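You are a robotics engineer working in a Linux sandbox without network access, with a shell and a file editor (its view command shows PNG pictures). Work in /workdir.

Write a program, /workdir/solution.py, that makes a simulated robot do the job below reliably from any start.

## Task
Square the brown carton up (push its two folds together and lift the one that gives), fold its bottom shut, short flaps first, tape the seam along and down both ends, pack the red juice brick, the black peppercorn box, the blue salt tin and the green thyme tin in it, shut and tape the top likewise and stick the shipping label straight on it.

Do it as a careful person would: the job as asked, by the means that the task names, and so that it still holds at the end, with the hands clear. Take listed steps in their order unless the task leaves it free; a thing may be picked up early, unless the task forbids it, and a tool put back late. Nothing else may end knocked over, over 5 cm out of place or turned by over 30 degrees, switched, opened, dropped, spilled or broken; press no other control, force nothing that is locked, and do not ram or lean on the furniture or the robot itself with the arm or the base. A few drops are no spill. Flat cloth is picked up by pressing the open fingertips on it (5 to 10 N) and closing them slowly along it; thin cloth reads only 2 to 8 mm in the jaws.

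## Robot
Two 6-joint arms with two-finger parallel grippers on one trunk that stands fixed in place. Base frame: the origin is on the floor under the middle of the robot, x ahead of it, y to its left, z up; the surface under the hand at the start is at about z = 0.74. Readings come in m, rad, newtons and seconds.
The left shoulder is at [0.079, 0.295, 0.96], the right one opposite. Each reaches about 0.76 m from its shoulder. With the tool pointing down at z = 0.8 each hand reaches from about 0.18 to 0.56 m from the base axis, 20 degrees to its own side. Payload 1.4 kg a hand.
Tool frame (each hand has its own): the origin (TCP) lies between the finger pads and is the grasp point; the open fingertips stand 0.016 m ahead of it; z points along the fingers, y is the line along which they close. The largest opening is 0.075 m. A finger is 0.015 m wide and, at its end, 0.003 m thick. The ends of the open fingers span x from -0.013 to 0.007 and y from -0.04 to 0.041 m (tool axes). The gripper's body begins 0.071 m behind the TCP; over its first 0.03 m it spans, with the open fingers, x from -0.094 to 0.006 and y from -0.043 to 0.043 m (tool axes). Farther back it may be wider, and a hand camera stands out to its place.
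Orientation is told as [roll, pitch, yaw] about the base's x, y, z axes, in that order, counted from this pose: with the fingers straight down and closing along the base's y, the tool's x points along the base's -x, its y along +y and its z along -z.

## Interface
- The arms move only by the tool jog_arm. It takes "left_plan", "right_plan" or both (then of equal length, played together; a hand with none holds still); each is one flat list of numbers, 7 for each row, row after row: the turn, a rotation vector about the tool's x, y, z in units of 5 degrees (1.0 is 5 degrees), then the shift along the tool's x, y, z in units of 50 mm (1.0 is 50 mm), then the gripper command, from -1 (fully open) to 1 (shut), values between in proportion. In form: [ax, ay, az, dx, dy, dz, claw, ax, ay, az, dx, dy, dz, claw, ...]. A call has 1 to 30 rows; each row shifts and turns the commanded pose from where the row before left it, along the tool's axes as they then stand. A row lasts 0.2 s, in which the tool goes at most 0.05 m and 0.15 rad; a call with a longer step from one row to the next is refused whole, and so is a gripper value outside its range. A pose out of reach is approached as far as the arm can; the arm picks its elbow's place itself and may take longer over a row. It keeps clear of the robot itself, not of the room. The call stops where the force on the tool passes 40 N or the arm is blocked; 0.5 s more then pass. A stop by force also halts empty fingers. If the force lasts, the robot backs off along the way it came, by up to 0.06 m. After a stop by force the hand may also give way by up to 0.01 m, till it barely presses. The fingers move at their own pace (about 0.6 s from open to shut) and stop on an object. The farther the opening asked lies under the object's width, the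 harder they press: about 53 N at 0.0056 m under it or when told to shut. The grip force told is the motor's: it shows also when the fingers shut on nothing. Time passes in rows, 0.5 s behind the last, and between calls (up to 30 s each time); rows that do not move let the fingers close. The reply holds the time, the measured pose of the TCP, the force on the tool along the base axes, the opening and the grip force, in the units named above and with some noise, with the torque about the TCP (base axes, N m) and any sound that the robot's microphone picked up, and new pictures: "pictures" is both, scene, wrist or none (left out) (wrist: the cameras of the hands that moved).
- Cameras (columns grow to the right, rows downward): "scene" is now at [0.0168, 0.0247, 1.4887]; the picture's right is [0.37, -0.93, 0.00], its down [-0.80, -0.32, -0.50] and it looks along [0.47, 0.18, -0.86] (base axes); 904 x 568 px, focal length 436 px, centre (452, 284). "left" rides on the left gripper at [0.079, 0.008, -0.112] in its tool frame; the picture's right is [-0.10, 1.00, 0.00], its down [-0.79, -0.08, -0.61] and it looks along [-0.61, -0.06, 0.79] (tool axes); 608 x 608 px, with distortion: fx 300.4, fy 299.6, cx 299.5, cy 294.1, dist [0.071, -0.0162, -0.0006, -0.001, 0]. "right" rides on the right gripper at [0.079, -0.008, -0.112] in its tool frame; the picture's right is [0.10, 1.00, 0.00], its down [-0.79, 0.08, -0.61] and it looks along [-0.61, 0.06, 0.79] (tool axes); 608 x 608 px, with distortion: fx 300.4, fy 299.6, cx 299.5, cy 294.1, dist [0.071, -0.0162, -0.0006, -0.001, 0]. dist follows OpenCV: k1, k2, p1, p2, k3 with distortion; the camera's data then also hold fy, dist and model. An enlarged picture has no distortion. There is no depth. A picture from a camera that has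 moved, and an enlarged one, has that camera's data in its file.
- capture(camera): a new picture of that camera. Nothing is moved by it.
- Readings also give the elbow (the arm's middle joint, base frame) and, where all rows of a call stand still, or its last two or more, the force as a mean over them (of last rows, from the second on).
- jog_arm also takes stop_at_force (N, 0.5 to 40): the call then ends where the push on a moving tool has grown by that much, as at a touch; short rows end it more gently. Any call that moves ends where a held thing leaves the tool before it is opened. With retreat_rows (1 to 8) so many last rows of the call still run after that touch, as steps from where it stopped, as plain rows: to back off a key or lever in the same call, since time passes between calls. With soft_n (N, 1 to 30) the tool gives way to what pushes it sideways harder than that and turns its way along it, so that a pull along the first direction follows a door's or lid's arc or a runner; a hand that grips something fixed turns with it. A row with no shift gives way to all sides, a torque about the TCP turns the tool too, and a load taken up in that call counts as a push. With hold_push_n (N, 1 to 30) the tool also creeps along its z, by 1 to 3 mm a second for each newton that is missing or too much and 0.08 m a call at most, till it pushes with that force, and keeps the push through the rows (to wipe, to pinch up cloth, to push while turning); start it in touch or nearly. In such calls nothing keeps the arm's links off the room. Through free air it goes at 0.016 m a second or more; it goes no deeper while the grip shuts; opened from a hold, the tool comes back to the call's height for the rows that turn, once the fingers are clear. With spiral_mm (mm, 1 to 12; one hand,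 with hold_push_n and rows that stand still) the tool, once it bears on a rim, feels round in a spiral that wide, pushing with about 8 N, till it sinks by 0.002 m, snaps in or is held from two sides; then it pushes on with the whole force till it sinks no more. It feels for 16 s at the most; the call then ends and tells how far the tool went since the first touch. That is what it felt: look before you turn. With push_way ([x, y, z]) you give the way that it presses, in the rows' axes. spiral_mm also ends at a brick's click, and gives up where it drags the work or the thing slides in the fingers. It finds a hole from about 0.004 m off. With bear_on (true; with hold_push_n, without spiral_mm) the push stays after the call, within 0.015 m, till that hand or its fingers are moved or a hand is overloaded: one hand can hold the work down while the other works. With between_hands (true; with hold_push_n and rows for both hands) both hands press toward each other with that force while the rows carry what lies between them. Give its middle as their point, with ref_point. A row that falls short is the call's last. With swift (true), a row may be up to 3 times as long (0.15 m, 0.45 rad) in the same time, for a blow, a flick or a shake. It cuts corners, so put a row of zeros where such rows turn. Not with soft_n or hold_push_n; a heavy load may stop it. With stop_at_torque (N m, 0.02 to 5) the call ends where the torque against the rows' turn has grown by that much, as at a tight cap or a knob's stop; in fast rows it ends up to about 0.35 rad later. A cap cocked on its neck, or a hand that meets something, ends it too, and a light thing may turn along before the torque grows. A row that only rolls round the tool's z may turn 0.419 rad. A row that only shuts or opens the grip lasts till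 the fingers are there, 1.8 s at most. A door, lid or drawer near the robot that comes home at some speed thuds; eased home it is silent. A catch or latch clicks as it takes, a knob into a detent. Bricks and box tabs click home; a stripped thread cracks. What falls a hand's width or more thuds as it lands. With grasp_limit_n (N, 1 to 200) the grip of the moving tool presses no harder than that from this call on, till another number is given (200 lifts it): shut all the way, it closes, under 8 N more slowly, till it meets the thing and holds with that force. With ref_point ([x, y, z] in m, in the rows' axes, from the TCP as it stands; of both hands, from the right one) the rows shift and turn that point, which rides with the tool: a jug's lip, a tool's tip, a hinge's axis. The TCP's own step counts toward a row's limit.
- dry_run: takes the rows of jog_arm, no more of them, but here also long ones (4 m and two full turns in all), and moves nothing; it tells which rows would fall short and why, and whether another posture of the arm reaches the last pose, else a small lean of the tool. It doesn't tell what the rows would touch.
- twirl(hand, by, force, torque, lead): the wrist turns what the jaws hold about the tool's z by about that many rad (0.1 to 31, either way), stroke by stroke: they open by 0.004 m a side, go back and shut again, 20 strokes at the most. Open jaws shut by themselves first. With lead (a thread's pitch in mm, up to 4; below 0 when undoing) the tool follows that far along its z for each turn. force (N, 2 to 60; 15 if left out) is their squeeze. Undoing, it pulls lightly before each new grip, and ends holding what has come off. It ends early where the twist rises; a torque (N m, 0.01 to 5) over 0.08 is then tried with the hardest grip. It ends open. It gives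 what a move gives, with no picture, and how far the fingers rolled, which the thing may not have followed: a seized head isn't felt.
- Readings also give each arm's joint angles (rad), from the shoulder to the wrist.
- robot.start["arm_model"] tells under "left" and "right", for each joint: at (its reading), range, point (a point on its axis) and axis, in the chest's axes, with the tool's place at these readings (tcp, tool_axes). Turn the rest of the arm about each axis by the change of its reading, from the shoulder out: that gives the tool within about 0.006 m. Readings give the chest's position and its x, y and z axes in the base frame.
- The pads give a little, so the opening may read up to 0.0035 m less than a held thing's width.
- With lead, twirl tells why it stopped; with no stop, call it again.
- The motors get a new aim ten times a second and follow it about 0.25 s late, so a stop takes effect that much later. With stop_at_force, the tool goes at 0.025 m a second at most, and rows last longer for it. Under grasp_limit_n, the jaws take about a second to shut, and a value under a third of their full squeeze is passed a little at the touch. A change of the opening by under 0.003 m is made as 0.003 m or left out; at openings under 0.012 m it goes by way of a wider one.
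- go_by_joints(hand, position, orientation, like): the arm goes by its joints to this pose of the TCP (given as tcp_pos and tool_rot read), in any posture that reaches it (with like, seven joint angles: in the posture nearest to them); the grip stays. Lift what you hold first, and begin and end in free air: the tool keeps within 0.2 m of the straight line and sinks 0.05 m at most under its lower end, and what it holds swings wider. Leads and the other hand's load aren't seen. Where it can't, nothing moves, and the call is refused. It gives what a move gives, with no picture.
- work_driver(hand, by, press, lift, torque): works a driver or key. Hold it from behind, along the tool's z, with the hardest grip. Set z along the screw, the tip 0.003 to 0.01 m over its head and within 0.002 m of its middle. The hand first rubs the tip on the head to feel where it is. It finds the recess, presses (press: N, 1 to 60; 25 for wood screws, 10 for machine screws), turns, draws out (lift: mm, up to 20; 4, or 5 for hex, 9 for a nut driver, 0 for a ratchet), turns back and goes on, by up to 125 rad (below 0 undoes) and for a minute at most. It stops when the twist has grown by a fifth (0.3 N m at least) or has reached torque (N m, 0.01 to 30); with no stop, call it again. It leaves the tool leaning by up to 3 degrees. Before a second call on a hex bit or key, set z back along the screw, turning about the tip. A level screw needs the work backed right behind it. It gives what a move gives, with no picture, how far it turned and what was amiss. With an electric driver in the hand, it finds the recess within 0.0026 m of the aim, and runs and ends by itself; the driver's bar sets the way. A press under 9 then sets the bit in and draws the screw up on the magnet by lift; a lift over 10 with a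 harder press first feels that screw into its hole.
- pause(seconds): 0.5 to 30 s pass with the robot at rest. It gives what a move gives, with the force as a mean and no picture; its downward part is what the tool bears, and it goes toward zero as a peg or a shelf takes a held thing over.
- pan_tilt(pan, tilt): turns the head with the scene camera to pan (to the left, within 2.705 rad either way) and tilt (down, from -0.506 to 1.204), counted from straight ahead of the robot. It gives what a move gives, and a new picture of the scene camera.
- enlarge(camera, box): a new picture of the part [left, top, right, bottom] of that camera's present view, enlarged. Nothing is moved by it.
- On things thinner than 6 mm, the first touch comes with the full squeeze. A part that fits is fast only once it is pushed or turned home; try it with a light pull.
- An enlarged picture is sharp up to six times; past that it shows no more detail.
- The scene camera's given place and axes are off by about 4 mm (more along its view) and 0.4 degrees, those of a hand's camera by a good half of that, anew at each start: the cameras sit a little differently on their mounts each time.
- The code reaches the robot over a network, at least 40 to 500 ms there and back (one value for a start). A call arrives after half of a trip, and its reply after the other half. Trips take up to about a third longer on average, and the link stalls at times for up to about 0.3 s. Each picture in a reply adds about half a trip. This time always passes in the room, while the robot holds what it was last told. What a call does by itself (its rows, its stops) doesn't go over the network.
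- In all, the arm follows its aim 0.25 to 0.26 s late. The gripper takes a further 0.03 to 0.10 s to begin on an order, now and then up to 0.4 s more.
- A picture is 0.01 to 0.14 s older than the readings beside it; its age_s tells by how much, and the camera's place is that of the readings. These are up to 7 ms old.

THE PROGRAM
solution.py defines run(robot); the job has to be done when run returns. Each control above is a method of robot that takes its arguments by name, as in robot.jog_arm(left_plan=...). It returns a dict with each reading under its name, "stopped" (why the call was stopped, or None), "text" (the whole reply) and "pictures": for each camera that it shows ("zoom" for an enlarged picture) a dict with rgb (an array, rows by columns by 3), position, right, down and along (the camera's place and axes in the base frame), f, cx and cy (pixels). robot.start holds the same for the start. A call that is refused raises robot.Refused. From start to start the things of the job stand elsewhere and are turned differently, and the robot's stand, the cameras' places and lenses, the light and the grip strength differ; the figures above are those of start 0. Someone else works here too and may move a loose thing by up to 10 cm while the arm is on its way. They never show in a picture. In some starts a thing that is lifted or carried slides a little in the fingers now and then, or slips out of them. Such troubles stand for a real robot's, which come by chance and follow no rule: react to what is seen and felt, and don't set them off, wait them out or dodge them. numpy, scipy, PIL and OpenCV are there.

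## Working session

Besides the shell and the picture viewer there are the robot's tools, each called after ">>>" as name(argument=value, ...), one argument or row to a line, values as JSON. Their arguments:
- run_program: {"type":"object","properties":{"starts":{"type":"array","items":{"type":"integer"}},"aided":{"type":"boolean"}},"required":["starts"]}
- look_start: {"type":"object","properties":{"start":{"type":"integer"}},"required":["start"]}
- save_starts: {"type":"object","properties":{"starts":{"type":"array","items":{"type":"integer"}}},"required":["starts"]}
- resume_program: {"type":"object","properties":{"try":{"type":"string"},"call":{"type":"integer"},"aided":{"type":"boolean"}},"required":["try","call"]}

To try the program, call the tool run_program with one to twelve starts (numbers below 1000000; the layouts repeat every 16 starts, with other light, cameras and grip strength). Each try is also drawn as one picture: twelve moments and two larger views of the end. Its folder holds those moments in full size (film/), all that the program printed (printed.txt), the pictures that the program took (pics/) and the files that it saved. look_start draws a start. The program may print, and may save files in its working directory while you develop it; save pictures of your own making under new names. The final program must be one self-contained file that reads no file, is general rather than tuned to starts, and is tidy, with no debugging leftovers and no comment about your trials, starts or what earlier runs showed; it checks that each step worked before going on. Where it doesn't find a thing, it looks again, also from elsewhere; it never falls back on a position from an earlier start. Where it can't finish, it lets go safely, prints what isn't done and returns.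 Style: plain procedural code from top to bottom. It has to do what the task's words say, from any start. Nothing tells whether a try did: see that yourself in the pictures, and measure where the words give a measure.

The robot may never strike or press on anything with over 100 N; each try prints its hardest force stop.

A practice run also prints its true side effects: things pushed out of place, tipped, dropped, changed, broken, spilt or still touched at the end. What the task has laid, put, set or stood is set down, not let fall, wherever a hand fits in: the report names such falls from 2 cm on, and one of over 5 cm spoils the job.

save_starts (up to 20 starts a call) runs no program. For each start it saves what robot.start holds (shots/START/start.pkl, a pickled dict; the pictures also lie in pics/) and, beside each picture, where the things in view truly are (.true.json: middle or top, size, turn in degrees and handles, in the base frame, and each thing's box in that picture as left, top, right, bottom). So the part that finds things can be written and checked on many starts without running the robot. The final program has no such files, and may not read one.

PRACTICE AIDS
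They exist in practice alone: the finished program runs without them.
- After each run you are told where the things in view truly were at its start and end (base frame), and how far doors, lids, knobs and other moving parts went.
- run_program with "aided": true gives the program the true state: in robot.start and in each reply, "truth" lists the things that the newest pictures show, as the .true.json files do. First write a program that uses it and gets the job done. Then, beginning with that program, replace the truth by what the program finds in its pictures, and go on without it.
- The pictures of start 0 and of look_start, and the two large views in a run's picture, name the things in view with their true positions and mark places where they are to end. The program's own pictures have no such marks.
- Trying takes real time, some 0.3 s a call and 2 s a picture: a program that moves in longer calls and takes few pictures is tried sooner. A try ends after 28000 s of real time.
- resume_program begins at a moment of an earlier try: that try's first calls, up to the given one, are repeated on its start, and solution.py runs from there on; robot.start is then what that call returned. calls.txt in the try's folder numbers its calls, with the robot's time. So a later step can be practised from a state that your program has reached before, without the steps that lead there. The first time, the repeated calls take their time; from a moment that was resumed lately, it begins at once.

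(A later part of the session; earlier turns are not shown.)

```bash
cd /workdir; cat src/b_see.py src/c_find.py
```

```text
# ---- pictures
CYLINDER = np.array([level(a * D) + z * Z for a in range(0, 360, 20) for z in (-1, 1)])
HUES = {'white': V(0, 0, 0.2), 'grey': V(-0.9, 0, 1.2), 'red': V(0.18, -0.24, 0), 'green': V(-0.16, 0.38, -0.32), 'blue': V(-0.36, 0, 0.28)}
def solids(boxes, form=CORNERS): return [(T, form * half) for T, half in boxes]
def camera_frame(p): return frame(Rotation.from_matrix(np.column_stack([p['right'], p['down'], p['along']])).as_matrix(), p['position'])
def picture(p):
    """A picture freed of distortion, with its camera's frame and matrix."""
    M = np.array([[p['f'], 0, p['cx']], [0, p.get('fy', p['f']), p['cy']], [0, 0, 1]]); rgb = np.asarray(p['rgb'], np.uint8)
    if 'dist' in p: rgb = cv2.undistort(rgb, M, np.array(p['dist'], float))
    return {'rgb': rgb.astype(np.float32), 'T': camera_frame(p), 'M': M, 'hidden': np.zeros(rgb.shape[:2], np.uint8)}
def pixel(pic, P, T=None):
    p = at(inv(pic['T'] if T is None else T), P) @ pic['M'].T
    return p[..., :2] / np.maximum(p[..., 2:], 1e-3)
def sample(image, uv, border=0):
    uv = np.asarray(np.clip(uv, -1e4, 1e4), np.float32); flat = uv.reshape(len(uv), -1, 2)
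    return cv2.remap(image, flat[..., 0], flat[..., 1], cv2.INTER_LINEAR, borderValue=border).reshape(uv.shape[:-1] + image.shape[2:])
def paint(pic, bodies):
    """The mask of what these convex bodies cover."""
    mask = np.zeros(pic['hidden'].shape, np.uint8)
    for T, points in bodies:
        P = at(T, points); P = P[at(inv(pic['T']), P)[:, 2] > 0.01]
        if len(P): cv2.fillConvexPoly(mask, cv2.convexHull(np.clip(pixel(pic, P) * 8, -1e5, 1e5).astype(np.int32)), 1, shift=3)
    return mask
def hide(pic, P, r):
    """Mark what these balls hide."""
    for c, radius in zip(at(inv(pic['T']), P), r):
        if c[2] < 0.3 * norm(c) or norm(c) < 1.05 * radius: continue
        rim = (c + CYLINDER[::2, :2] @ axes(c, Y)[:, :2].T * radius / np.sqrt(1 - radius ** 2 / dot(c, c))) @ pic['M'].T
        if rim[:, 2].min() > 0.002: cv2.fillConvexPoly(pic['hidden'], (rim[:, :2] / rim[:, 2:]).astype(np.int32), 1)
def view(camera, p):
    """A picture with its camera's corrected place, and what the robot itself hides in it."""
    pic = picture(p); pic['told'] = pic['T']
    if camera == 'scene': pic['T'] = pic['T'] @ nudge(S['head'])
    else:
        pic['q'] = joints(camera); pic['T'] = pose(camera) @ inv(reading(camera)) @ pic['T'] @ nudge(S['fix'][camera][18:])
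        pic['hidden'][max(0, int(p['cy'] + 0.42 * p['f'])):] = 1
    for hand in HANDS:
        P, r = balls(hand, joints(hand), opening(hand)); n = 24 if hand == camera else None
        hide(pic, P[:n], r[:n] + (0.003 if hand == camera else 0.008))
        if hand != camera: hide(pic, BASE[hand] + np.outer((-0.04, 0.02, 0.08), Z), [0.055] * 3)
    for T, half in S['things']['plate']: pic['hidden'] |= paint(pic, [(T, GRID * (half + 0.004) + z * half * Z) for z in (-1, 1)])
    pic['hidden'][:5] = pic['hidden'][-5:] = pic['hidden'][:, :5] = pic['hidden'][:, -5:] = 1
    return pic
def look(camera): return view(camera, call('capture', camera=camera)['pictures'][camera])
def turn_head(pan, tilt=1.0):
    pic = view('scene', call('pan_tilt', pan=pan, tilt=tilt)['pictures']['scene']); S['eye'] = {k: pic[k] for k in ('T', 'M')}
    return pic
def close_up(point, half):
    """A picture from the head, enlarged to this many metres round the point."""
    size = V(*S['size']); r = half * S['eye']['M'][0, 0] / norm(point - S['eye']['T'][:3, 3])
    if (np.abs(pixel(S['eye'], point) - size / 2) + r > size / 2).any(): turn_head(heading(point))
    r = size * min(r / size[1], 0.5)
    u = np.clip(pixel(S['eye'], point), r, size - r)
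    return view('scene', call('enlarge', camera='scene', box=[int(a) for a in np.r_[u - r, u + r]])['pictures']['zoom'])
def tone(pic, name):
    """How strongly each pixel shows this colour; the print on the items is filled in."""
    if name not in pic:
        c = cv2.GaussianBlur(pic['rgb'], (0, 0), 0.8) + 10; size = int(0.006 * pic['M'][0, 0] / (pic['T'][2, 3] - TABLE)) * 2 + 1
        image = np.float32(-0.2 * np.log(c.max(-1)) if name == 'black' else c @ V(1, 0, -1) / c.sum(-1) if name == 'brown' else np.log(c) @ HUES[name])
        pic[name] = image if name in ('brown', 'white', 'grey') else cv2.morphologyEx(image, cv2.MORPH_CLOSE, cv2.getStructuringElement(cv2.MORPH_ELLIPSE, (size, size)))
    return pic[name]
def outline(pic, bodies, step=4):
    """Points on the bodies' common outline: whose they are, where on it, the outward direction in the picture, and their pixels."""
    whose, local, normal, uv = [], [], [], []
    for k, (T, points) in enumerate(bodies):
        c = pixel(pic, at(T, points)); ring = cv2.convexHull(c.astype(np.float32), returnPoints=False)[:, 0]
        for i, j in zip(ring, np.roll(ring, -1)):
            n = min(int(norm(c[j] - c[i]) / step + 0.5), 150)
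            if not n: continue
            p = points[i] + (points[j] - points[i]) * ((np.arange(n) + 0.5) / n)[:, None]
            whose += [k] * n; local.append(p); uv.append(pixel(pic, at(T, p))); normal += [unit((c[j] - c[i])[::-1] * (1, -1))] * n
    if not whose: return np.zeros(0, int), np.zeros((0, 3)), np.zeros((0, 2)), np.zeros((0, 2))
    whose, local, normal, uv = np.array(whose), np.vstack(local), np.array(normal), np.vstack(uv)
    mask = paint(pic, bodies).astype(np.float32)
    free = (sample(mask, uv + 2 * normal) + sample(mask, uv + 6 * normal) < 0.3) & (sample(mask, uv - 4 * normal) > 0.5)
    return whose[free], local[free], normal[free], uv[free]
def edges(pic, image, uv, normal, reach):
    """Where, along each normal, the image steps down; by how much; and whether that line is in plain view."""
    w = max(2, reach // 4); t = np.arange(-reach - w, reach + w + 1.0)
    lines = uv[:, None] + t[:, None] * normal[:, None]
    run = np.cumsum(sample(image, lines), 1)
    fall = (2 * run[:, w:-w] - run[:, :-2 * w] - run[:, 2 * w:]) / w
    i = (fall * np.exp(-0.3 * (t[w:-w] / reach) ** 2))[:, 1:-1].argmax(1) + 1; k = np.arange(len(uv))
    a, b, c = fall[k, i - 1], fall[k, i], fall[k, i + 1]
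    off = t[w + i] + 0.5 + np.clip(0.5 * (a - c) / np.minimum(a - 2 * b + c, -1e-6), -1, 1)
    return off, b, sample(pic['hidden'].astype(np.float32), lines, 1).max(1) < 0.5
def solve(misfit, x, spread, scale, times=3):
    """Robust least squares with a pull toward zero; spread is each unknown's likely size."""
    for _ in range(times):
        r = misfit(x); J = np.column_stack([misfit(x + 1e-3 * s * e) - r for s, e in zip(spread, np.eye(len(x)))]) / 1e-3
        w = 1 / (1 + (r / scale) ** 2) ** 2 / scale ** 2
        x = x - spread * np.linalg.solve(J.T @ (J * w[:, None]) + np.eye(len(x)), J.T @ (w * r) + x / spread)
    return x
def fit_outline(pics, colour, shape, x, spread, reaches, camera=lambda x, pic: pic['T'], part=0.85):
    """Fit the unknowns x so that the outline of the bodies shape(x) lies on the edges of this colour; gives the share of it that does."""
    for reach in reaches:
        seen, strength, bodies, count, whole = [], [], shape(x), 0, 0
        for pic in pics:
            moved = dict(pic, T=camera(x, pic)); whose, local, normal, uv = outline(moved, bodies)
            if not len(uv): continue
            off, fall, clear = edges(pic, tone(pic, colour), uv, normal, reach); ok = clear & (fall > 0.03); count += clear.sum(); whole = max(whole, len(uv))
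            seen.append((pic, whose[ok], local[ok], normal[ok], dot(uv[ok], normal[ok]) + off[ok])); strength += list(np.minimum(fall[ok] / 0.07, 1))
        if count < 12: return x, 0
        def misfit(x):
            T = np.array([b[0] for b in shape(x)])
            return np.concatenate([dot(pixel(pic, (T[k, :3, :3] @ p[..., None])[..., 0] + T[k, :3, 3], camera(x, pic)), n) - goal for pic, k, p, n, goal in seen])
        x = solve(misfit, x, spread, reach / 2.5)
    return x, dot(np.abs(misfit(x)) < reach / 2, strength) / max(count, part * whole)
def slid(T, x):
    """A frame turned about the upright through its origin by x[2], and shifted by x[0] and x[1]."""
    return frame(rz(x[2]) @ T[:3, :3], T[:3, 3] + V(x[0], x[1], 0))
def scan(pics, colour, plates, spots, turns, margin):
    """The few frames, at these spots and turns, in which this colour best steps down across the rims of these plates."""
    rim = GRID[np.abs(GRID).max(1) > 0.99]; rim = np.vstack([rim, rim * np.where(np.abs(rim) < 1, 0.6, 1)])
    inner, outer = [np.vstack([at(T, rim * np.maximum(half + m, half / 4)) for T, half in plates]) for m in (-margin, margin)]
    score, seen = np.zeros((2, len(turns), len(spots)))
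    for pic in pics:
        image = np.where(pic['hidden'], np.nan, cv2.GaussianBlur(tone(pic, colour), (0, 0), 1.5)).astype(np.float32)
        for k, turn in enumerate(turns):
            a, b = [sample(image, pixel(pic, spots[:, None] + P @ rz(turn).T), np.nan) for P in (inner, outer)]
            score[k] += np.nan_to_num(np.clip(a - b, -0.05, 0.3)).sum(1); seen[k] += np.isfinite(a - b).sum(1)
    best = []; score /= np.sqrt(seen + 1)
    for _ in range(3):
        k, i = np.unravel_index(score.argmax(), score.shape); best.append(frame(rz(turns[k]), spots[i])); score[:, norm(spots - spots[i]) < 5 * margin] = -1
    return best
def refine(pics, colour, bodies, T, slack, part=0.85):
    """The frame near T in which the outline of these bodies fits the pictures, and the share of it that does."""
    pixels = max(pic['M'][0, 0] / norm(pic['T'][:3, 3] - T[:3, 3]) for pic in pics); size = max(norm(at(B, points)).max() for B, points in bodies)
    x, share = fit_outline(pics, colour, lambda x: [(slid(T, x) @ B, points) for B, points in bodies], np.zeros(3), V(slack, slack, slack / size) * 2, np.geomspace(max(slack * pixels, 6), max(0.004 * pixels, 4), 4).astype(int), part=part)
    return slid(T, x), share
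def spread_over(T, half, step):
    """Points that cover this level rectangle."""
    return at(T, np.array(list(itertools.product(np.arange(-half[0], half[0], step), np.arange(-half[1], half[1], step), [0]))))
# ---- the things, and where they are
LENGTH, WIDTH, HEIGHT, FLAP, BOARD = 0.21, 0.15, 0.106, 0.0755, 0.0035
LABEL = V(0.114, 0.076)
ITEMS = {'red juice brick': V(0.085, 0.048, 0.036), 'blue salt tin': V(0.052, 0.052, 0.04), 'green thyme tin': V(0.046, 0.046, 0.038), 'black peppercorn box': V(0.068, 0.044, 0.03)}
def offset(*p): return frame(np.eye(3), p)
def panels(K, skew=np.pi / 2, flaps=np.zeros((2, 4))):
    """The carton's boards as boxes: 4 walls (front, left, back, right), their bottom flaps, their top flaps."""
    d = V(-np.cos(skew), np.sin(skew), 0) * WIDTH / 2
    ring = [-X * LENGTH / 2 - d, X * LENGTH / 2 - d, X * LENGTH / 2 + d, -X * LENGTH / 2 + d]
    walls, lids = [], [[], []]
    for i in range(4):
        p, q = ring[i], ring[(i + 1) % 4]; u = unit(q - p); out = V(u[1], -u[0], 0); mid = (p + q + out * BOARD) / 2; h = HEIGHT / 2 - 0.004 * (i % 2)
        walls.append(box(K @ frame(np.transpose([u, Z, out]), mid), norm(q - p), 2 * h, BOARD))
        for end, up in enumerate((-1, 1)):
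            c, s = np.cos(flaps[end][i]), np.sin(flaps[end][i]); v = c * up * Z - s * out
            lids[end].append(box(K @ frame(np.transpose([u, v, c * up * out + s * Z]), mid + up * h * Z + v * FLAP / 2), norm(q - p) - 0.006, FLAP, BOARD))
    return walls + lids[0] + lids[1]
def lying(C, skew):
    """The frame of the carton lying on its front wall. C is that wall's frame: x toward the top flaps, y toward the left fold."""
    R = C[:3, [1, 2, 0]]
    return frame(R, C[:3, 3] + BOARD * Z + R @ V(-np.cos(skew), np.sin(skew), 0) * WIDTH / 2)
TOP = box(offset(0, 0, -0.012), 0.7, 0.95, 0.024)
LEAFLET = box(frame(ry(-60 * D), (0.076, 0, 0.132)), 0.305, 0.42, 0.003)
ROLL, HANDLE = box(offset(0.0345, 0.0075, 0), 0.108, 0.108, 0.048), box(offset(-0.089, -0.017, 0), 0.125, 0.019, 0.028)
SHEET = box(offset(0, -WIDTH / 2, 0.005), HEIGHT + 2 * FLAP, LENGTH + WIDTH, 0.01)
# For each kind: its colour, its height, its plates to scan for, its bodies, the turns to try, its obstacles.
KINDS = {'table': ('grey', 0, [TOP], solids([TOP]), np.arange(-60, 61, 2.5), [box(offset(0, 0, -0.1), 4, 4, 0.2), box(offset(0, 0.625, 0), 4, 0.3, 4), box(offset(0.5, 0, 0), 0.3, 4, 4), box(offset(0, -1.005, 0), 0.7, 1, 0.085)]),
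         'leaflet': ('white', 0, [LEAFLET], solids([LEAFLET]), np.arange(-30, 31, 5), [LEAFLET, box(offset(0.14, 0, 0.08), 0.1, 0.42, 0.16)]),
         'label': ('white', 0.075, [box(np.eye(4), *LABEL, 0)], solids([box(np.eye(4), *LABEL, 0.0005)]), np.arange(-60, 61, 8), [box(offset(0.026, 0, -0.0375), 0.118, 0.12, 0.075), box(offset(-0.045, 0, 0), 0.024, 0.1, 0.004)]),
         'gun': ('brown', 0.029, [ROLL, HANDLE], solids([ROLL], CYLINDER) + solids([HANDLE]), np.arange(0, 360, 6),
                 [box(offset(0.0345, 0.0075, 0), 0.11, 0.11, 0.058), box(offset(0.12, -0.03, 0), 0.07, 0.065, 0.058), box(offset(-0.09, -0.017, 0), 0.13, 0.024, 0.034)]),
         'carton': ('brown', 0, [SHEET], solids(panels(lying(np.eye(4), 2 * D), 2 * D)), np.arange(-90, 90, 4), [SHEET])}
def item_kinds(name):
    """The ways in which an item can rest on the table, the upright one first."""
    colour, size = name.split()[0], ITEMS[name]; round_ = name.endswith('tin')
    for R in (np.eye(3), rx(90 * D), ry(90 * D))[:3 - round_]:
        whole = box(np.eye(4), *np.abs(R @ size)); turns = [0] if round_ and R[2, 2] > 0.5 else np.arange(0, 180, 15)
        yield colour, whole[1][2], [whole], solids([box(frame(R, 0 * Z), *size)], CYLINDER if round_ else CORNERS), np.array(turns), [whole]
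def set_thing(name, T, kind=None):
    S['at'][name] = T; S['kind'][name] = kind = kind or S['kind'][name]; S['things'][name] = [(T @ B, half) for B, half in kind[5]]
def slots_show(pics, C):
    """How dark the slots between the flat carton's flaps are, if it lies in this frame."""
    lines = at(C, np.array([[(x * side, LENGTH / 2 - WIDTH + y, 0.012) for y in np.arange(-0.012, 0.0121, 0.001)] for x in np.arange(0.065, 0.12, 0.005) for side in (1, -1)]))
    light = np.vstack([sample(np.where(pic['hidden'], np.nan, tone(pic, 'white')), pixel(pic, lines), np.nan) for pic in pics])
    return np.nansum(np.median(light, 1) - light.min(1)) / max(np.isfinite(light).all(1).sum(), 1)
def without_others(name, pics):
    """These pictures with the other things hidden that stand up from the table."""
    others = [b for n in S['at'] if n not in (name, 'table') for b in solids(S['things'][n])]
    return [dict(pic, hidden=pic['hidden'] | paint(pic, others)) for pic in pics]
def kinds(name): return list(item_kinds(name)) if name in ITEMS else [KINDS[name]]
def likely(kind, pics, T, half):
    """The few frames in this rectangle where a thing of this kind is most likely to be, and how far off they may be."""
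    colour, height, plates, _, turns, _ = kind; margin = np.clip(max(half[1] for _, half in plates) / 8, 0.009, 0.02)
    return scan(pics, colour, plates, spread_over(frame(T[:3, :3], V(*T[:2, 3], TABLE + height)), half, margin), turns * D + heading(T[:3, 0]), margin), margin
def find(name, pics, T, half):
    """Search this rectangle for a thing: its frame, the share of its outline that is seen to fit, and its kind."""
    best = None, 0, None; pics = without_others(name, pics); half_turn = frame(rz(np.pi), -WIDTH * Y)
    for kind in kinds(name):
        frames, margin = likely(kind, pics, T, half)
        for G, slack in itertools.product(frames + [G @ half_turn for G in frames if name == 'carton'], (1.3 * margin, 2.2 * margin)):
            G, share = refine(pics, kind[0], kind[3], G, slack)
            if share > best[1] + 0.2 * (kind is not best[2]) and (name != 'carton' or slots_show(pics, G) > slots_show(pics, G @ half_turn)): best = G, share, kind
    return best
def views(hand, point, near, far, count=100000):
    """Free postures in which the hand's camera sees this point from between these distances."""
    Q = S['rng'].uniform(LOW + V(0.5, 0.7, 0.6, 0.1, 0.15, 0.1), HIGH - V(0.9, 0.6, 0.3, 0.1, 0.15, 0.1), (count, 6))
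    T = fk(hand, Q) @ S['mount'][hand]; v = point - T[:, :3, 3]; d = norm(v); v = unit(v)
    ok = (d > near) & (d < far) & (dot(v, T[:, :3, 2]) > np.cos(26 * D)) & (v[:, 2] < -0.55) & (dot(v, T[:, :3, 1]) < 0.1)
    ok &= np.min([box_gap(S['things']['plate'][0], point - v * d[:, None] * t) for t in np.linspace(0.2, 1, 9)], 0) > 0.03; Q = Q[ok]
    return Q[gap(hand, Q) > 0.05]
def look_at(point):
    """A picture of this point from the nearer hand's camera, clear of the fingers, or none."""
    hand = min(HANDS, key=lambda hand: norm(point - BASE[hand])); Q = views(hand, point, 0.25, 0.45)
    if not len(Q): return []
    T = fk(hand, Q) @ S['mount'][hand]; v = unit(point - T[:, :3, 3])
    travel(hand, Q[(norm(Q - S['aim'][hand]) * 0.1 + v[:, 2] + 1.5 * dot(v, T[:, :3, 1])).argmin()], 0.075, room=0.04)
    pic = look(hand); park(hand)
    return [pic]
def park(*hands):
    """Bring these hands, or both, out of the head's view of the table."""
    for hand in hands or HANDS:
        Q = np.array([(turn if hand == 'left' else -turn, back, 1.5, 1.25, 0, 0) for turn in (0.3, 0.15, 0, -0.15) for back in (-0.35, -0.55, -0.75)])
        q = Q[np.minimum(gap(hand, Q, skip=['arm']), 0.045).argmax() if 'table' in S['at'] else 7]
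        if norm(q - S['aim'][hand]) > 0.05: travel(hand, q)
def looks(pics):
    """These pictures, then pictures with the head turned, then pictures of the table from the hands."""
    yield list(pics) or [look('scene')]
    park(); yield [turn_head(S['pan'] + turn, 1.1) for turn in (0.6, -0.6)] + [turn_head(S['pan'])]
    for x, y in ((-0.15, -0.3), (-0.2, 0.3), (0.1, -0.1), (-0.2, 0), (0.1, 0.3)) * ('table' in S['at']):
        pics = look_at(at(S['at']['table'], x, y, 0))
        if pics: yield pics
def middle_of(name):
    """The middle of a thing, and how far it reaches from there."""
    P = np.vstack([at(T, points) for T, points in solids(S['things'][name])]); middle = (P.min(0) + P.max(0)) / 2
    return middle, norm(P - middle).max()
SEEN = {'table': 0.45, 'leaflet': 0.35, 'carton': 0.4, 'label': 0.7, 'gun': 0.75}
def hunt(name, pics=()):
    """Search for a thing all over the table; a small one is made sure of in a close-up."""
    T, half = (S['at']['table'], TOP[1]) if name != 'table' and 'table' in S['at'] else (place(0.45, -0.15, 0), V(0.35, 0.4))
    for pics in looks(pics):
        for G in likely(kinds(name)[0], without_others(name, pics), T, half)[0] if name in (*ITEMS, 'gun') and 'q' not in pics[0] else [None]:
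            G, share, kind = find(name, pics, T, half) if G is None else find(name, [close_up(G[:3, 3], 0.1 if name in ITEMS else 0.18)], G, V(0.036, 0.036))
            if 'q' in pics[0] and share > 0.3: G, share, kind = find(name, look_at(G[:3, 3]) or pics, G, V(0.08, 0.08))
            P('  hunt', name, round(share, 2))  # dev
            if share > SEEN.get(name, 0.6):
                versus(name, G)  # dev
                return set_thing(name, G, kind)
    raise Failed('the %s is not to be seen' % name)
def check(name, pics, slack=0.012, part=0.85):
    """Fit a thing near its last place; gives whether it is still there."""
    colour, _, _, bodies, _, _ = S['kind'][name]; T, share = refine(without_others(name, pics), colour, bodies, S['at'][name], slack, part)
    there = share > min(SEEN.get(name, 1), 0.6)
    if there: set_thing(name, T)
    versus(name, T, '%.2f' % share)  # dev
    draw(pics[0], [[(T @ B, p) for B, p in bodies]], 'fit_%03d_%s.jpg' % (S['n'], name.split()[0]))  # dev
    return there
def watch():
    """Look whether the loose things in view are still in their places, and find those that are not."""
    pic = look('scene'); pic['hidden'] |= paint(pic, solids(S['things']['carton']))
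    for name in [name for name in S['at'] if name in (*ITEMS, 'gun')]:
        seen = without_others(name, [pic]); colour, _, _, bodies, _, _ = S['kind'][name]; T = S['at'][name]
        if sample(seen[0]['hidden'], pixel(pic, np.vstack([at(T @ B, points) for B, points in bodies])), 1).mean() > 0.25: continue
        G, share = refine(seen, colour, bodies, T, 0.01, 0.5)
        if share < 0.5 or norm((G - T)[:3, 3]) > 0.008:
            P('  watch', name, round(share, 2), np.round((G - T)[:3, 3], 3))  # dev
            locate(name)
def locate(name):
    """Measure closely where a thing is, and search for it if it is not at its last place."""
    for _ in range(3):
        middle, size = middle_of(name)
        if check(name, [close_up(middle, size + 0.03)]): return
        pics = look_at(middle)
        if pics and check(name, pics, 0.025): return
        hunt(name)
    raise Failed('the %s cannot be made out' % name)
def calibrate_head():
    """Learn how the head's camera sits on its mount, from pictures of the flat carton with the head turned several ways."""
    C = S['at']['carton']; middle = at(C, SHEET[0][:3, 3]); bodies = KINDS['carton'][3]; pics = []
    for turn, tilt in ((0.6, 1.0), (0, 0.75), (-0.6, 1.0), (0, 1.2)):
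        turn_head(heading(middle) + turn, tilt); pics.append(close_up(middle, 0.2))
    spread = np.r_[[0.35 * D] * 3, 0.003, 0.003, 0.005, 0.02, 0.02, 0.1]
    x, share = fit_outline(pics, 'brown', lambda x: [(slid(C, x[6:]) @ B, points) for B, points in bodies], np.zeros(9), spread, (24, 12, 6, 4, 4), lambda x, pic: pic['told'] @ nudge(x[:6]))
    if share > 0.5: S['head'] = x[:6]; set_thing('carton', slid(C, x[6:]))
    P('head', round(share, 2), np.round(x[:3] / D, 2), np.round(x[3:6] * 1e3, 1))  # dev
    turn_head(S['pan'])
    return share > 0.5
ARM_SPREAD = np.r_[V(1, 1, 1, 2.5, 2.5, 2.5) * D, [0.07] * 6, [0.6 * D] * 3, [0.006] * 3, [0.25 * D] * 3, [0.002] * 3]
def calibrate(hand, count=14):
    """Learn where the arm truly stands, from pictures of the flat carton that its camera takes in many postures."""
    C = S['at']['carton']; bodies = [(C @ B, points) for B, points in KINDS['carton'][3]]; mount = S['mount'][hand]
    Q = views(hand, at(C, SHEET[0][:3, 3]), 0.27, 0.42, 300000); stops, pics = list(Q[:1]), []
    while len(stops) < min(count, len(Q)): stops.append(Q[np.min([norm((Q - q) * V(2, 2, 2, 1, 1, 0.7)) for q in stops], 0).argmax()])
    while stops:
        travel(hand, stops.pop(np.argmin([norm(q - S['aim'][hand]) for q in stops])), 0.075, room=0.04); pics.append(look(hand))
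    park(hand)
    x, share = fit_outline(pics, 'brown', lambda x: bodies, np.zeros(24), ARM_SPREAD, (40, 40, 24, 12, 6, 4), lambda x, pic: links(hand, pic['q'], x)[0] @ mount @ nudge(x[18:]))
    P('calibrated', hand, len(Q), round(share, 2), np.round(x[:6] / D, 1), np.round(x[6:12], 2), np.round(x[12:15] / D, 1), np.round(x[15:18] * 1e3))  # dev
    if share > 0.5: S['fix'][hand] = x
    return share > 0.5
def survey():
    """Find the table and all that is on it, and learn the cameras' and the arms' errors."""
    S['pan'] = 0; S['things']['unseen'] = [box(offset(0, 0, TABLE), 3, 3, 0.08)]; park()
    hunt('carton', [turn_head(pan) for pan in (0.5, -0.6, 0)]); S['pan'] = heading(S['at']['carton'][:3, 3]) / 2
    if not any(calibrate_head() or hunt('carton') for _ in range(3)): raise Failed('the head does not agree with its camera')
    pics = [turn_head(S['pan'] + turn) for turn in (0.5, -0.5, 0)]
    for name in ('table', 'leaflet', 'label'): hunt(name, pics)
    for hand in HANDS:
        for attempt in range(3):
            locate('carton'); before = S['at']['carton']; good = calibrate(hand); locate('carton')
            if good and norm((S['at']['carton'] - before)[:3, 3]) < 0.005: break
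        else: raise Failed('the %s arm does not agree with its camera' % hand)
    for name in ('gun', *ITEMS): hunt(name)
    del S['things']['unseen']; S['home'] = dict(S['at']); set_carton(lying(S['at']['carton'], 2 * D), 2 * D, np.zeros((2, 4)))
```

```bash
cd /workdir; cat src/e_gun.py src/f_fold.py src/j_run.py src/z_dev.py
```

```text
# ---- taking things, and the tape gun; its frame has x from the handle toward the roller, and z up where it lies
ROLLER, WEIGHT = V(0.1415, -0.0505, 0), V(0.02, -0.005, 0)
GUN_BALLS = np.array([(*(V(0.0345, 0.0075) + 0.027 * level(a * D)[:2]), 0, 0.035) for a in range(0, 360, 60)] + [(*ROLLER[:2], z, 0.013) for z in (-0.018, 0, 0.018)]
                     + [(0.128, -0.028, z, 0.007) for z in (-0.02, 0, 0.02)] + [(0.1, -0.025, -0.022, 0.012)] + [(x, -0.017, 0, 0.018) for x in (-0.14, -0.11, -0.08, -0.05)])
def take(hand, name, grip, width, size, force):
    """Bring the open hand over a thing, make sure with its camera that the thing is there, and grip it where it is so thick."""
    travel(hand, shifted(S['at'][name] @ grip, 0.08 * Z), width)
    if not check(name, [look(hand)], 0.012, 0.35): raise Failed('the %s is not where it was' % name)
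    T = S['at'][name] @ grip; servo(hand, shifted(T, 0.04 * Z)); go(hand, T, speed=0.06); servo(hand, T, limit=5)
    if tip(hand)[2] - T[2, 3] > 0.006: raise Failed('the hand does not get down on the %s' % name)
    jaws(hand, 0, grasp_limit_n=force)
    if abs(opening(hand) - size) > 0.007: raise Failed('the %s is not in the hand' % name)
    S['taken'][hand] = name, S['at'].pop(name), T; del S['things'][name]
    return T
def release(hand, width):
    S['load'][hand] = S['held'][hand] = S['taken'][hand] = None; jaws(hand, width, grasp_limit_n=200)
def put_back(hand):
    """Set what the hand holds down where it was taken; if it has slipped out, it will have to be searched for."""
    name, G, T = S['taken'][hand]; width = opening(hand)
    if width > 0.008: travel(hand, shifted(T, 0.08 * Z), speed=0.15); go(hand, shifted(T, 0.015 * Z)); servo(hand, shifted(T, 0.004 * Z), limit=5); S['load'][hand] = None; go(hand, T, speed=0.05)
    release(hand, min(width + 0.024, 0.075)); set_thing(name, G)
    if width > 0.008: go(hand, shifted(T, 0.08 * Z))
# The hand's poses in the gun's frame; in the first, which is for taping, the camera is on the roller's side.
GRIPS = [tool(lean, 0, camera, x, -0.017, 0) @ offset(0, 0, 0.018) for lean, camera, x in ((15, 0, -0.05), (15, 180, -0.06), (0, 180, -0.068), (28, 180, -0.055))]
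def gun_reach(grip, *frames):
    options = ways(lambda: [shifted(grip, z * Z) for z in (0.08, 0)])
    return min(pick('right', G, options, 0.015, width=0.045, touch=['table'], skip=['gun', 'arm'])[1] for G in frames)
def take_gun(grip):
    S['grip'] = grip; T = take('right', 'gun', grip, 0.055, 0.021, 200)
    carry('right', inv(grip), GUN_BALLS); S['load']['right'] = 3.8 * Z, at(inv(grip), WEIGHT)
    go('right', shifted(T, 0.08 * Z))
    gun('lifted')  # dev
def move_gun(G):
    """Lay the gun into this frame."""
    def carry_gun():
        take_gun(search(lambda grip: [gun_reach(grip, S['at']['gun'], G)], GRIPS, np.arange(4) * 0.02)[0])
        S['taken']['right'] = 'gun', G, G @ S['grip']; put_back('right')
    def there():
        park(); locate('gun')
        return norm((S['at']['gun'] - G)[:3, 3]) < 0.02 and norm((S['at']['gun'] - G)[:3, 0]) < 0.15
    persist(carry_gun, there)
def gun_spot():
    """A place for the gun that leaves room for the work, and from which it can be taken for taping."""
    home = S['at']['gun']; del S['things']['gun']; goal, rating = opening_spot()
    def rate(G):
        set_thing('gun', G); yield clearance(S['things']['gun'], 'gun') / 0.015
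        yield gun_reach(GRIPS[0], G)
        yield max(gun_reach(grip, home, G) for grip in GRIPS)
        yield from (r / max(rating, 0.3) for r in opening_rating(goal))
        yield sheet_path(sheet(), goal)[1]
    points = spread_over(S['at']['table'] @ offset(0, -0.15, 0.029), V(0.305, 0.28), 0.025)
    spots = [frame(rz(turn + heading(p - BASE['right'])), p) @ offset(*-WEIGHT) for p in points if norm(p - BASE['right']) < 0.6 for turn in V(65, 80, 95, 110, -65, -80, -95, -110) * D]
    G, rating = search(rate, spots, [0.5 - norm(at(T, GUN_BALLS[:, :3]) - V(0.45, -0.1, TABLE)).min() for T in spots]); set_thing('gun', home)
    P('  gun spot', np.round(G[:2, 3], 3), round(heading(G[:3, 0]) / D), round(rating, 2), 'opening', np.round(goal[:2, 3], 3), round(heading(goal[:3, 0]) / D))  # dev
    return G
def gun(tag):  # dev
    g=truth().get('red tape gun');G=pose('right')@inv(S['grip']);E=inv(G)
    P('   gun',tag,'off',(np.round(at(E,g['centre'])*1e3),round(g['yaw']-heading(G[:3,0])/D),g['tilt']) if g else None,'F',np.round(felt('right',at(inv(S['grip']),ROLLER)),1),'o',opening('right'))
# ---- carrying the carton by a flap
def pinch(half, side, slant, along, flip):
    """A pose in a flap's frame with the jaws on its corner, slanted from along the hinge toward the hinge."""
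    z = V(-side * np.cos(slant * D), -np.sin(slant * D), 0)
    return frame(axes(z, np.cross(z, Z) * flip), V(side * (half - 0.018 - along), FLAP / 2 - 0.018, 0) + 0.012 * z)
def upper_end(K): return int(K[2, 2] > 0)
def carton_path(K, goal):
    """The carton's frames on its way between two places, just clear of the table, and a rating of the room that it has."""
    shape = S['skew'], S['flaps']
    path = [K] + [shifted(resting(between(K, goal, t), *shape), 0.02 * Z) for t in np.linspace(0, 1, 7)] + [goal]
    return path, min([clearance(panels(T, *shape)) for T in path[2::2]] + [inside(at(goal, CORNERS * V(0.065, 0.04, 0.03)))]) / 0.02
def carry_ways(goal, end):
    """The best pinch of each hand on each flap of one end, for the carton's way to this frame."""
    K = S['K']; skew, flaps = S['skew'], S['flaps']; boards = panels(np.eye(4), skew, flaps); path, room = carton_path(K, goal)
    frames = np.array([K] + path + [goal]); moving = stages([(T, skew, flaps) for T in frames])
    for k in range(4 + 4 * end, 8 + 4 * end):
        F, half = boards[k]
        def way(*how):
            T = pinch(half[0], *how); back = shifted(T, -0.05 * T[:3, 2])
            return F @ np.array([back] + [T] * len(path) + [back])
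        options = ways(way, (1, -1), (45, 60, 30, 75, 15, 90, 0, 105, -15), (0, 0.025, 0.05), (1, -1))
        for hand in HANDS:
            poses, rating = pick(hand, frames, options, 0.012, width=0.03, skip=['arm'], carton=moving[:k] + moving[k + 1:])
            yield poses, min(room, rating) - 0.1 * (flaps[end, k % 4] > -20 * D), hand
def move_carton(goal, end):
    """Pinch a flap of one end, and carry the carton to this frame."""
    (near, grip, *way, down, off), _, hand = best(max(carry_ways(goal, end), key=lambda w: w[1]))[0]
    P('  move', hand, np.round(goal[:3, 3], 3), round(heading(goal[:3, 0]) / D), round(_, 2))  # dev
    travel(hand, near, 0.045); go(hand, grip, speed=0.06); servo(hand, grip, limit=4); jaws(hand, 0)
    if opening(hand) < 0.001: raise Failed('the flap is not in the hand')
    go(hand, *way); go(hand, down, speed=0.05); servo(hand, down, limit=5); jaws(hand, 0.03)
    loc(np.eye(4), 'down')  # dev
    set_carton(goal, S['skew'], S['flaps']); go(hand, off, speed=0.06)
def standing(x, y, turn, end):
    """The frame of the carton standing with this end up."""
    return resting(frame(rz(turn) @ rx(np.pi * (1 - end)), V(x, y, 1)), S['skew'], S['flaps'])
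# ---- folding the flaps of the upper end
def hinge(K, i, way=1):
    """The frame at the middle of an upper flap's hinge: z up, and x inward, or outward for the other way."""
    T, half = panels(K, S['skew'])[i]
    return frame(rz(heading(-way * T[:3, 2])), T[:3, 3] + half[1] * Z)
def on_flap(angle, pitch, roll, camera, side, r, width):
    """The pose, in a hinge's frame, in which the outer finger's pad bears on the flap at this angle; the fingers lean inward by pitch, along the hinge by roll."""
    R = ry(-pitch * D) @ rx(roll * D) @ aim_axes(0, 0, camera * D)
    return frame(R, r * V(np.sin(angle), 0, np.cos(angle)) + BOARD / 2 * V(-np.cos(angle), 0, np.sin(angle)) + side * Y + np.sign(R[0, 1]) * R[:, 1] * width / 2)
def sweep(hand, K, i, states, width, r, pitches, rolls, sides, other=None, away=V(-0.04, 0, 0.07), sense=1):
    """The best way for this hand's outer pad to follow an upper flap through these states of the flaps, and its rating."""
    angles = [sense * f[upper_end(K), i] for f in states]
    def way(pitch, roll, side, camera):
        T = [on_flap(a, p, roll, camera, side, r, width) for a, p in zip(angles, np.linspace(*pitch, len(angles)))]
        return [shifted(T[0], V(-0.03, 0, 0.015))] + T + [shifted(T[-1], away)]
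    moving = stages([(K, S['skew'], f) for f in [states[0], *states, states[-1]]])
    return pick(hand, hinge(K, i, sense), ways(way, pitches, rolls, sides, (90, -90)), 0.008, width=width, touch=['carton'], tips=12, skip=['arm'] * (other is None), carton=moving,
                other=None if other is None else ik(OTHER[hand], other)[0])
def sides(K, flaps): return sorted(flaps, key=lambda i: -hinge(K, i)[1, 3])
def states(flaps, end, which, *rows): return [turned(flaps, end, dict(zip(which, np.array(row) * D))) for row in rows]
def follow(K, jobs, steps, hold=None, sense=1):
    """Let each hand lead its flap through these states; a job is the flap, the way, the jaws' opening and the force."""
    end = upper_end(K)
    for k, f in enumerate(steps):
        aims = {}
        for hand, (i, W, width, force) in jobs.items():
            H = hinge(K, i, sense); F = H[:3, :3] @ V(np.cos(f[end, i]), 0, -sense * np.sin(f[end, i])) * min(force, 1 + 2 * k)
            aims[hand] = bear(hand, W[k + 1], F, -np.sign(W[k + 1][:3, 1] @ H[:3, 0]) * Y * width / 2)
            if hold is not None: aims[OTHER[hand]] = bear(OTHER[hand], hold, -F * V(1, 1, 0) - 7 * Z)
        play(aims, 0.07)
        loc(K, 'fold')  # dev
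        if max(norm(felt(hand)) for hand in jobs) > 16: raise Failed('a flap is stuck')
def some_flaps(end, which, degrees): return turned(np.ones((2, 4)), end, dict.fromkeys(which, degrees))
def long_flaps(end, degrees): return some_flaps(end, (0, 2), degrees)
def ends(K): return sorted((1, 3), key=lambda i: hinge(K, i)[0, 3])
ROLLS = (0, 15, -15, 30, -30, 45, -45)
def crease_ways(K, flaps):
    end = upper_end(K); near, far = ends(K); side = (2 * end - 1) * 0.09 * (np.pi / 2 - S['skew'])
    steps = [turned(flaps, end, {i: flaps[end, i] + t * (85 * D - flaps[end, i]) for i in (near, far)}) for t in np.linspace(0, 1, 6)]
    R, rating = sweep('right', K, far, steps, 0.03, 0.058, [(p, q) for p in (15, 0, -15, -30) for q in (15, 0)], ROLLS, [side]); yield R, rating, steps
    L, rating = sweep('left', K, near, steps, 0.03, 0.058, [(p, p) for p in (40, 50, 30)], ROLLS, [side], R[-3:-1]); yield L, rating, steps
def crease_short_flaps():
    """Push both short flaps in at once, which also holds the carton square."""
    K = S['K']; end = upper_end(K); near, far = ends(K); (R, _, steps), (L, _, _) = best(*crease_ways(K, S['flaps']))
    travel('right', R[0], 0.03); travel('left', L[0], 0.03)
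    follow(K, {'left': (near, L, 0.03, 5), 'right': (far, R, 0.03, 5)}, steps)
    play({'left': bear('left', L[[-3, -4, -1]]), 'right': bear('right', R[[-3, -4, -1]])}, 0.08)
    set_carton(K, 87 * D, turned(steps[-1], end, {near: 48 * D, far: 48 * D}))
def locking_ways(K, flaps):
    end = upper_end(K); near, far = ends(K); long = sides(K, (0, 2))[0]; a, b = flaps[end, [near, far]] / D
    steps = states(flaps, end, (near, far), (a, b), (65, b + 3), (80, b + 10), (92, 68), (92, 82), (92, 92))
    way = np.sign(hinge(K, far)[:3, 1] @ hinge(K, long)[:3, 0])
    R, rating = sweep('right', K, far, steps, 0.075, 0.067, [(p, 0) for p in (0, -15)], -way * V(20, 25, 15, 10), [way * 0.025], away=0.1 * Z); yield R, rating, steps
    L, rating = sweep('left', K, near, steps, 0.03, 0.05, [(p, p) for p in (45, 55, 35)], ROLLS, way * V(0.012, 0.022), R[-3:-1]); yield L, rating, steps
    steps = [turned(steps[-1], end, {long: a}) for a in np.linspace(flaps[end, long], 75 * D, 7)]
    L, rating = sweep('left', K, long, steps, 0.035, 0.055, [(p, p) for p in (45, 55, 35, 20)], ROLLS, (0, 0.015, -0.015), R[-2]); yield L, rating, steps
def lock_short_flaps():
    """Hold both short flaps down with the right hand's open fingers, and fold a long flap over them."""
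    K = S['K']; end = upper_end(K); near, far = ends(K); long = sides(K, (0, 2))[0]
    (R, _, short), (L, _, _), (M, _, first) = best(*locking_ways(K, S['flaps']))
    travel('right', R[0], 0.075); travel('left', L[0], 0.03); servo('right', shifted(R[1], hinge(K, far)[:3, :3] @ V(-0.008, 0, 0.008)))
    follow(K, {'left': (near, L, 0.03, 5), 'right': (far, R, 0.075, 3)}, short)
    push('right', R[-2], -7 * Z); go('left', L[-1]); set_carton(K, S['skew'], first[0])
    loc(K, 'held')  # dev
    travel('left', M[0], 0.035); follow(K, {'left': (long, M, 0.035, 5)}, first, R[-2])
    go('right', R[-1]); park('right'); H = hinge(K, long)[:3, :3]
    push('left', shifted(M[-2], H @ V(0.002, 0, -0.016)), -8 * Z)
    loc(K, 'over')  # dev
    go('left', M[-2], M[-3], M[-1])
    set_carton(K, S['skew'], turned(short[-1], end, {long: 40 * D, near: 86 * D, far: 86 * D}))
def shutting_ways(K, flaps):
    end = upper_end(K); left, right = sides(K, (0, 2))
    steps = [turned(flaps, end, {left: a}) for a in np.linspace(flaps[end, left], 90 * D, 4)]
    L, rating = sweep('left', K, left, steps, 0.02, 0.05, [(p, 10) for p in (25, 10)], (0, 12, -12, 24, -24), (0, -0.02, 0.02, -0.04, 0.04)); yield L, rating, steps
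    steps = [turned(steps[-1], end, {right: a}) for a in np.linspace(flaps[end, right], 90 * D, 7)]
    R, rating = sweep('right', K, right, steps, 0.03, 0.052, [(p, p) for p in (45, 55, 35)], ROLLS, (0, 0.015, -0.015, 0.03, -0.03), L[-2]); yield R, rating, steps
def shut_long_flaps():
    """Hold the carton by the long flap that is down, and fold the other."""
    K = S['K']; end = upper_end(K); left, right = sides(K, (0, 2)); (L, _, first), (R, _, second) = best(*shutting_ways(K, S['flaps']))
    travel('left', L[0], 0.02); follow(K, {'left': (left, L, 0.02, 7)}, first); set_carton(K, S['skew'], second[0])
    travel('right', R[0], 0.03); follow(K, {'right': (right, R, 0.03, 6)}, second, L[-2])
    go('right', R[-3], R[-4], R[-1]); go('left', L[-3], L[-4], L[-1])
    set_carton(K, S['skew'], turned(second[-1], end, {left: 45 * D, right: 45 * D}))
def shut_end():
    """Fold the upper end shut, short flaps first."""
    end = upper_end(S['K']); left = sides(S['K'], (0, 2))[0]
    persist(crease_short_flaps, lambda: measure(2, some_flaps(end, (1, 3), 12)) and S['flaps'][end, [1, 3]].min() > 25 * D)
    mark('creased%d' % end)  # dev
    persist(lock_short_flaps, lambda: measure(1, some_flaps(end, [left], 10)) and S['flaps'][end, left] > 22 * D)
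    mark('locked%d' % end)  # dev
    persist(shut_long_flaps, lambda: measure(1, long_flaps(end, 8)) and S['flaps'][end, [0, 2]].min() > 28 * D)
# ---- turning the carton over
def clasp(side, way, along):
    """A pose in the carton's frame with the open fingertips on a long wall; the fingers slant a little toward a heading in that wall."""
    z = V(np.cos(way * D), 0, np.sin(way * D)) * np.sin(14 * D) - side * np.cos(14 * D) * Y
    return frame(axes(z, side * Y), V(along, side * (WIDTH / 2 + BOARD + 0.001), 0.01))
def tipping_ways(x, y, turn):
    """The carton's way to this place, and on over its far end; and each hand's best clasp for that."""
    K = S['K']; ahead = np.sign(K[0, 0]); square = frame(rz(turn - heading(ahead * K[:3, 0])) @ K[:3, :3], V(x, y, K[2, 3]))
    path, room = carton_path(square, resting(square @ frame(ry(-ahead * 90 * D), 0 * Z), S['skew'], S['flaps'])); yield path[-1], room
    for hand, side in zip(HANDS, np.sign(K[1, 1]) * V(1, -1)):
        def way(toward):
            T = clasp(side, toward, -0.03 * ahead); back = shifted(T, side * 0.03 * Y); W = [G @ T for G in path]
            return [frame(W[0][:3, :3], at(K, p[:3, 3])) for p in (back, T)] + W + [path[-1] @ back]
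        yield pick(hand, np.eye(4), ways(way, range(0, 360, 10)), 0.012, width=0.04, skip=['arm', 'carton'])
def tip_over():
    """Take the carton between both hands by its long walls, and lay it on its far end."""
    places = list(itertools.product(np.arange(0.37, 0.52, 0.03), (0, 0.02, -0.02), V(0, 3, -3, 6, -6) * D))
    spot, rating = search(lambda p: (r for _, r in tipping_ways(*p)), places, [norm(V(x - 0.43, y)) + abs(t) / 2 for x, y, t in places])
    (goal, _), (L, _), (R, _) = best(*tipping_ways(*spot))
    P('  tip', spot, rating)  # dev
    def hold(k, force, speed=0.08):
        F = force * unit((L[k] - R[k])[:3, 3]); play({'left': bear('left', L[k], -F), 'right': bear('right', R[k], F)}, speed)
        loc(np.eye(4), k)  # dev
    travel('left', L[0], 0.04); travel('right', R[0], 0.04)
    for hand, W in zip(HANDS, (L, R)): servo(hand, between(W[0], W[1], 0.5))
    hold(1, 5, 0.03); hold(2, 6, 0.04); hold(2, 9)
    if abs(norm(tip('left') - tip('right')) - WIDTH - 2 * BOARD) > 0.015: raise Failed('the carton is not between the hands')
    for k in range(3, len(L) - 1): hold(k, 9)
    hold(-2, 0, 0.03); play({'left': bear('left', L[-1]), 'right': bear('right', R[-1])}, 0.06)
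    set_carton(goal, S['skew'], S['flaps'])
# ---- the job
def work_rating(K):
    """How well the upper end can be folded and taped with the carton in this frame."""
    end = upper_end(K); flaps = S['flaps']; creased = turned(flaps, end, {1: 48 * D, 3: 48 * D}); locked = turned(flaps, end, {1: 86 * D, 3: 86 * D, sides(K, (0, 2))[0]: 40 * D})
    yield from (way[1] for way in taping_ways(K, locked))
    yield from (way[1] + 0.3 for ways_of, state in ((crease_ways, flaps), (locking_ways, creased)) for way in ways_of(K, state))
    yield from (way[1] + 0.7 for way in shutting_ways(K, locked))
def stand(end):
    """Stand the carton where the hands can work on it, with this end up."""
    spots = np.array(list(itertools.product((0.415, 0.4, 0.43), np.arange(-0.085, 0.06, 0.02), (162, 157, 167) + (-18, -23, -13) * end)))
    prices = 3 * norm(spots[:, :2] - V(0.415, -0.045)) + np.abs(spots[:, 2] % 180 - 162) / 150
    def rate(K):
        yield carton_path(S['K'], K)[1]
        yield from work_rating(K)
        yield max(way[1] for way in carry_ways(K, end)) + 0.1
    goal, rating = search(rate, [standing(x, y, turn * D, end) for x, y, turn in spots], prices)
    def there(): return measure(2, 6) and S['K'][2, 2] * (2 * end - 1) > 0.7 and min(work_rating(S['K'])) > min(rating, 0.9) - 0.6
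    persist(lambda: move_carton(goal, end), there)
def turn_over():
    persist(tip_over, lambda: measure(1, 6) and abs(S['K'][2, 2]) < 0.7)
    mark('tipped')  # dev
    stand(1)
STEPS = [('finding the things', survey), ('clearing the gun out of the way', lambda: move_gun(gun_spot())), ('squaring the carton up', square_up), ('standing it bottom up', lambda: stand(0)),
         ('folding the bottom', shut_end), ('taping the bottom', tape_seam), ('turning the carton over', turn_over), ('packing', pack), ('folding the top', shut_end), ('taping the top', tape_seam),
         ('sticking the label on', stick_label), ('putting the gun back', lambda: move_gun(S['home']['gun']))]
def run(robot):
    begin(robot)
    first = restore()  # dev
    for k, (name, step) in enumerate(STEPS):
        if k < first or k > LAST: continue  # dev
        S['step'] = k; P('BEGIN', name, S['n'], round(S['last']['t']))  # dev
        trouble = attempt(step)
        if trouble:
            let_go(); attempt(park); print('Stopped, as %s. Not done: %s.' % (trouble, ', '.join(name for name, _ in STEPS[k:])))
            P('FAILED', name, trouble)  # dev
            return
        S['step'] = k + 1; mark('s%d' % (k + 1))  # dev
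    P('DONE')  # dev
# ---- practice only
WHICH = []
def why(hand, poses, enough, skip=(), force=None, **kw):
    q, m = ik(hand, np.array(poses)); names = list(S['things']) + ['arm']; out = {'reach': (round(m.min(), 2), int(m.argmin()), np.round(q[m.argmin()], 1).tolist())} if m.min() < enough * 10 else {}
    for n in names + ['self']:
        g = gap(hand, q, skip=[k for k in names if k != n or k in skip], **kw)
        if g.min() < enough: out[n] = (round(g.min(), 3), int(g.argmin()))
    return str(out).replace('np.float64', '')
TR = {}
def truth():
    T = {t['name'].replace('brown carton ', ''): t for t in S['last'].get('truth', [])}; TR.update(T)
    return T
def show(tag=''):
    T = truth(); c = T.get('brown carton')
    P('   T', tag, (c['centre'], c['yaw'], c['tilt']) if c else None, ' '.join('%s:%.0f' % (''.join(w[0] for w in n.split()), t['now']) for n, t in sorted(T.items()) if abs(t.get('now', 0)) > 2 and n not in ('back wall',)))
def true_frame(name): return frame(rz(TR[name]['yaw'] * D), TR[name]['centre'])
MARKS = {}
def mark(name):
    MARKS[name] = pickle.dumps(({k: v for k, v in S.items() if k not in ('robot', 'last')}, TR)); P('MARK', name, S['n'])
    pickle.dump(MARKS, open('marks.pkl', 'wb'))
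def restore():
    import base64, zlib
    truth()
    if 'STATE' not in globals(): return 0
    s, t = pickle.loads(zlib.decompress(base64.b64decode(STATE[1]))); S.update(s); TR.update(t); S['sent'] = s.get('sent', dict(s['aim']))
    return S['step']
LAST = 99
import pickle
np.set_printoptions(suppress=True, precision=4, linewidth=200)
LOG = []
def P(*a):
    if not LOG: LOG.append(open('log.txt', 'w'))
    print(*a, file=LOG[0], flush=True)
def loc(C,tag):
    show(tag);P('      ',*['%s %s %s'%(h[0],np.round(at(inv(C),tip(h)),3),np.round(C[:3,:3].T@felt(h),1)) for h in HANDS])
def draw(pic,solids,name):
    im=np.ascontiguousarray(pic['rgb'].astype(np.uint8)[:,:,::-1]);im[pic['hidden']>0,0]=140
    for group in solids:
        for u in outline(pic,group)[3]: cv2.circle(im,tuple(int(a) for a in u),1,(255,255,0),-1)
    cv2.imwrite(name,im)
def report(tag,pic=None):
    T,h=S['things']['carton'][0];c=truth().get('brown carton')
    P('  ==',tag,'front wall err',c and np.round((T[:3,3]-c['centre'])*1e3),'K',np.round(S['K'][:3,3],3),'long axis %.1f skew %.1f'%(heading(S['K'][:3,0])/D,S['skew']/D),np.round(S['flaps']/D).astype(int).tolist());show()
    if pic is not None: draw(pic,[solids(S['things']['carton'])],'fit_%03d.jpg'%S['n'])
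def versus(name,T,tag=''):
    t=TR.get({'gun': 'red tape gun', 'label': 'shipping label', 'carton': 'brown carton'}.get(name, name))
    e=t and wrap(heading(T[:3,0])-t['yaw']*D-np.pi/2*(name in ('label','carton')))
    P('  at',name.split()[0],tag,np.round(T[:3,3],3),round(heading(T[:3,0])/D),*(('err',np.round((T[:3,3]-t['centre'])*1e3).astype(int),0 if 'tin' in name else round((wrap(2*e)/2 if name in ITEMS else e)/D,1)) if t else ()))
```

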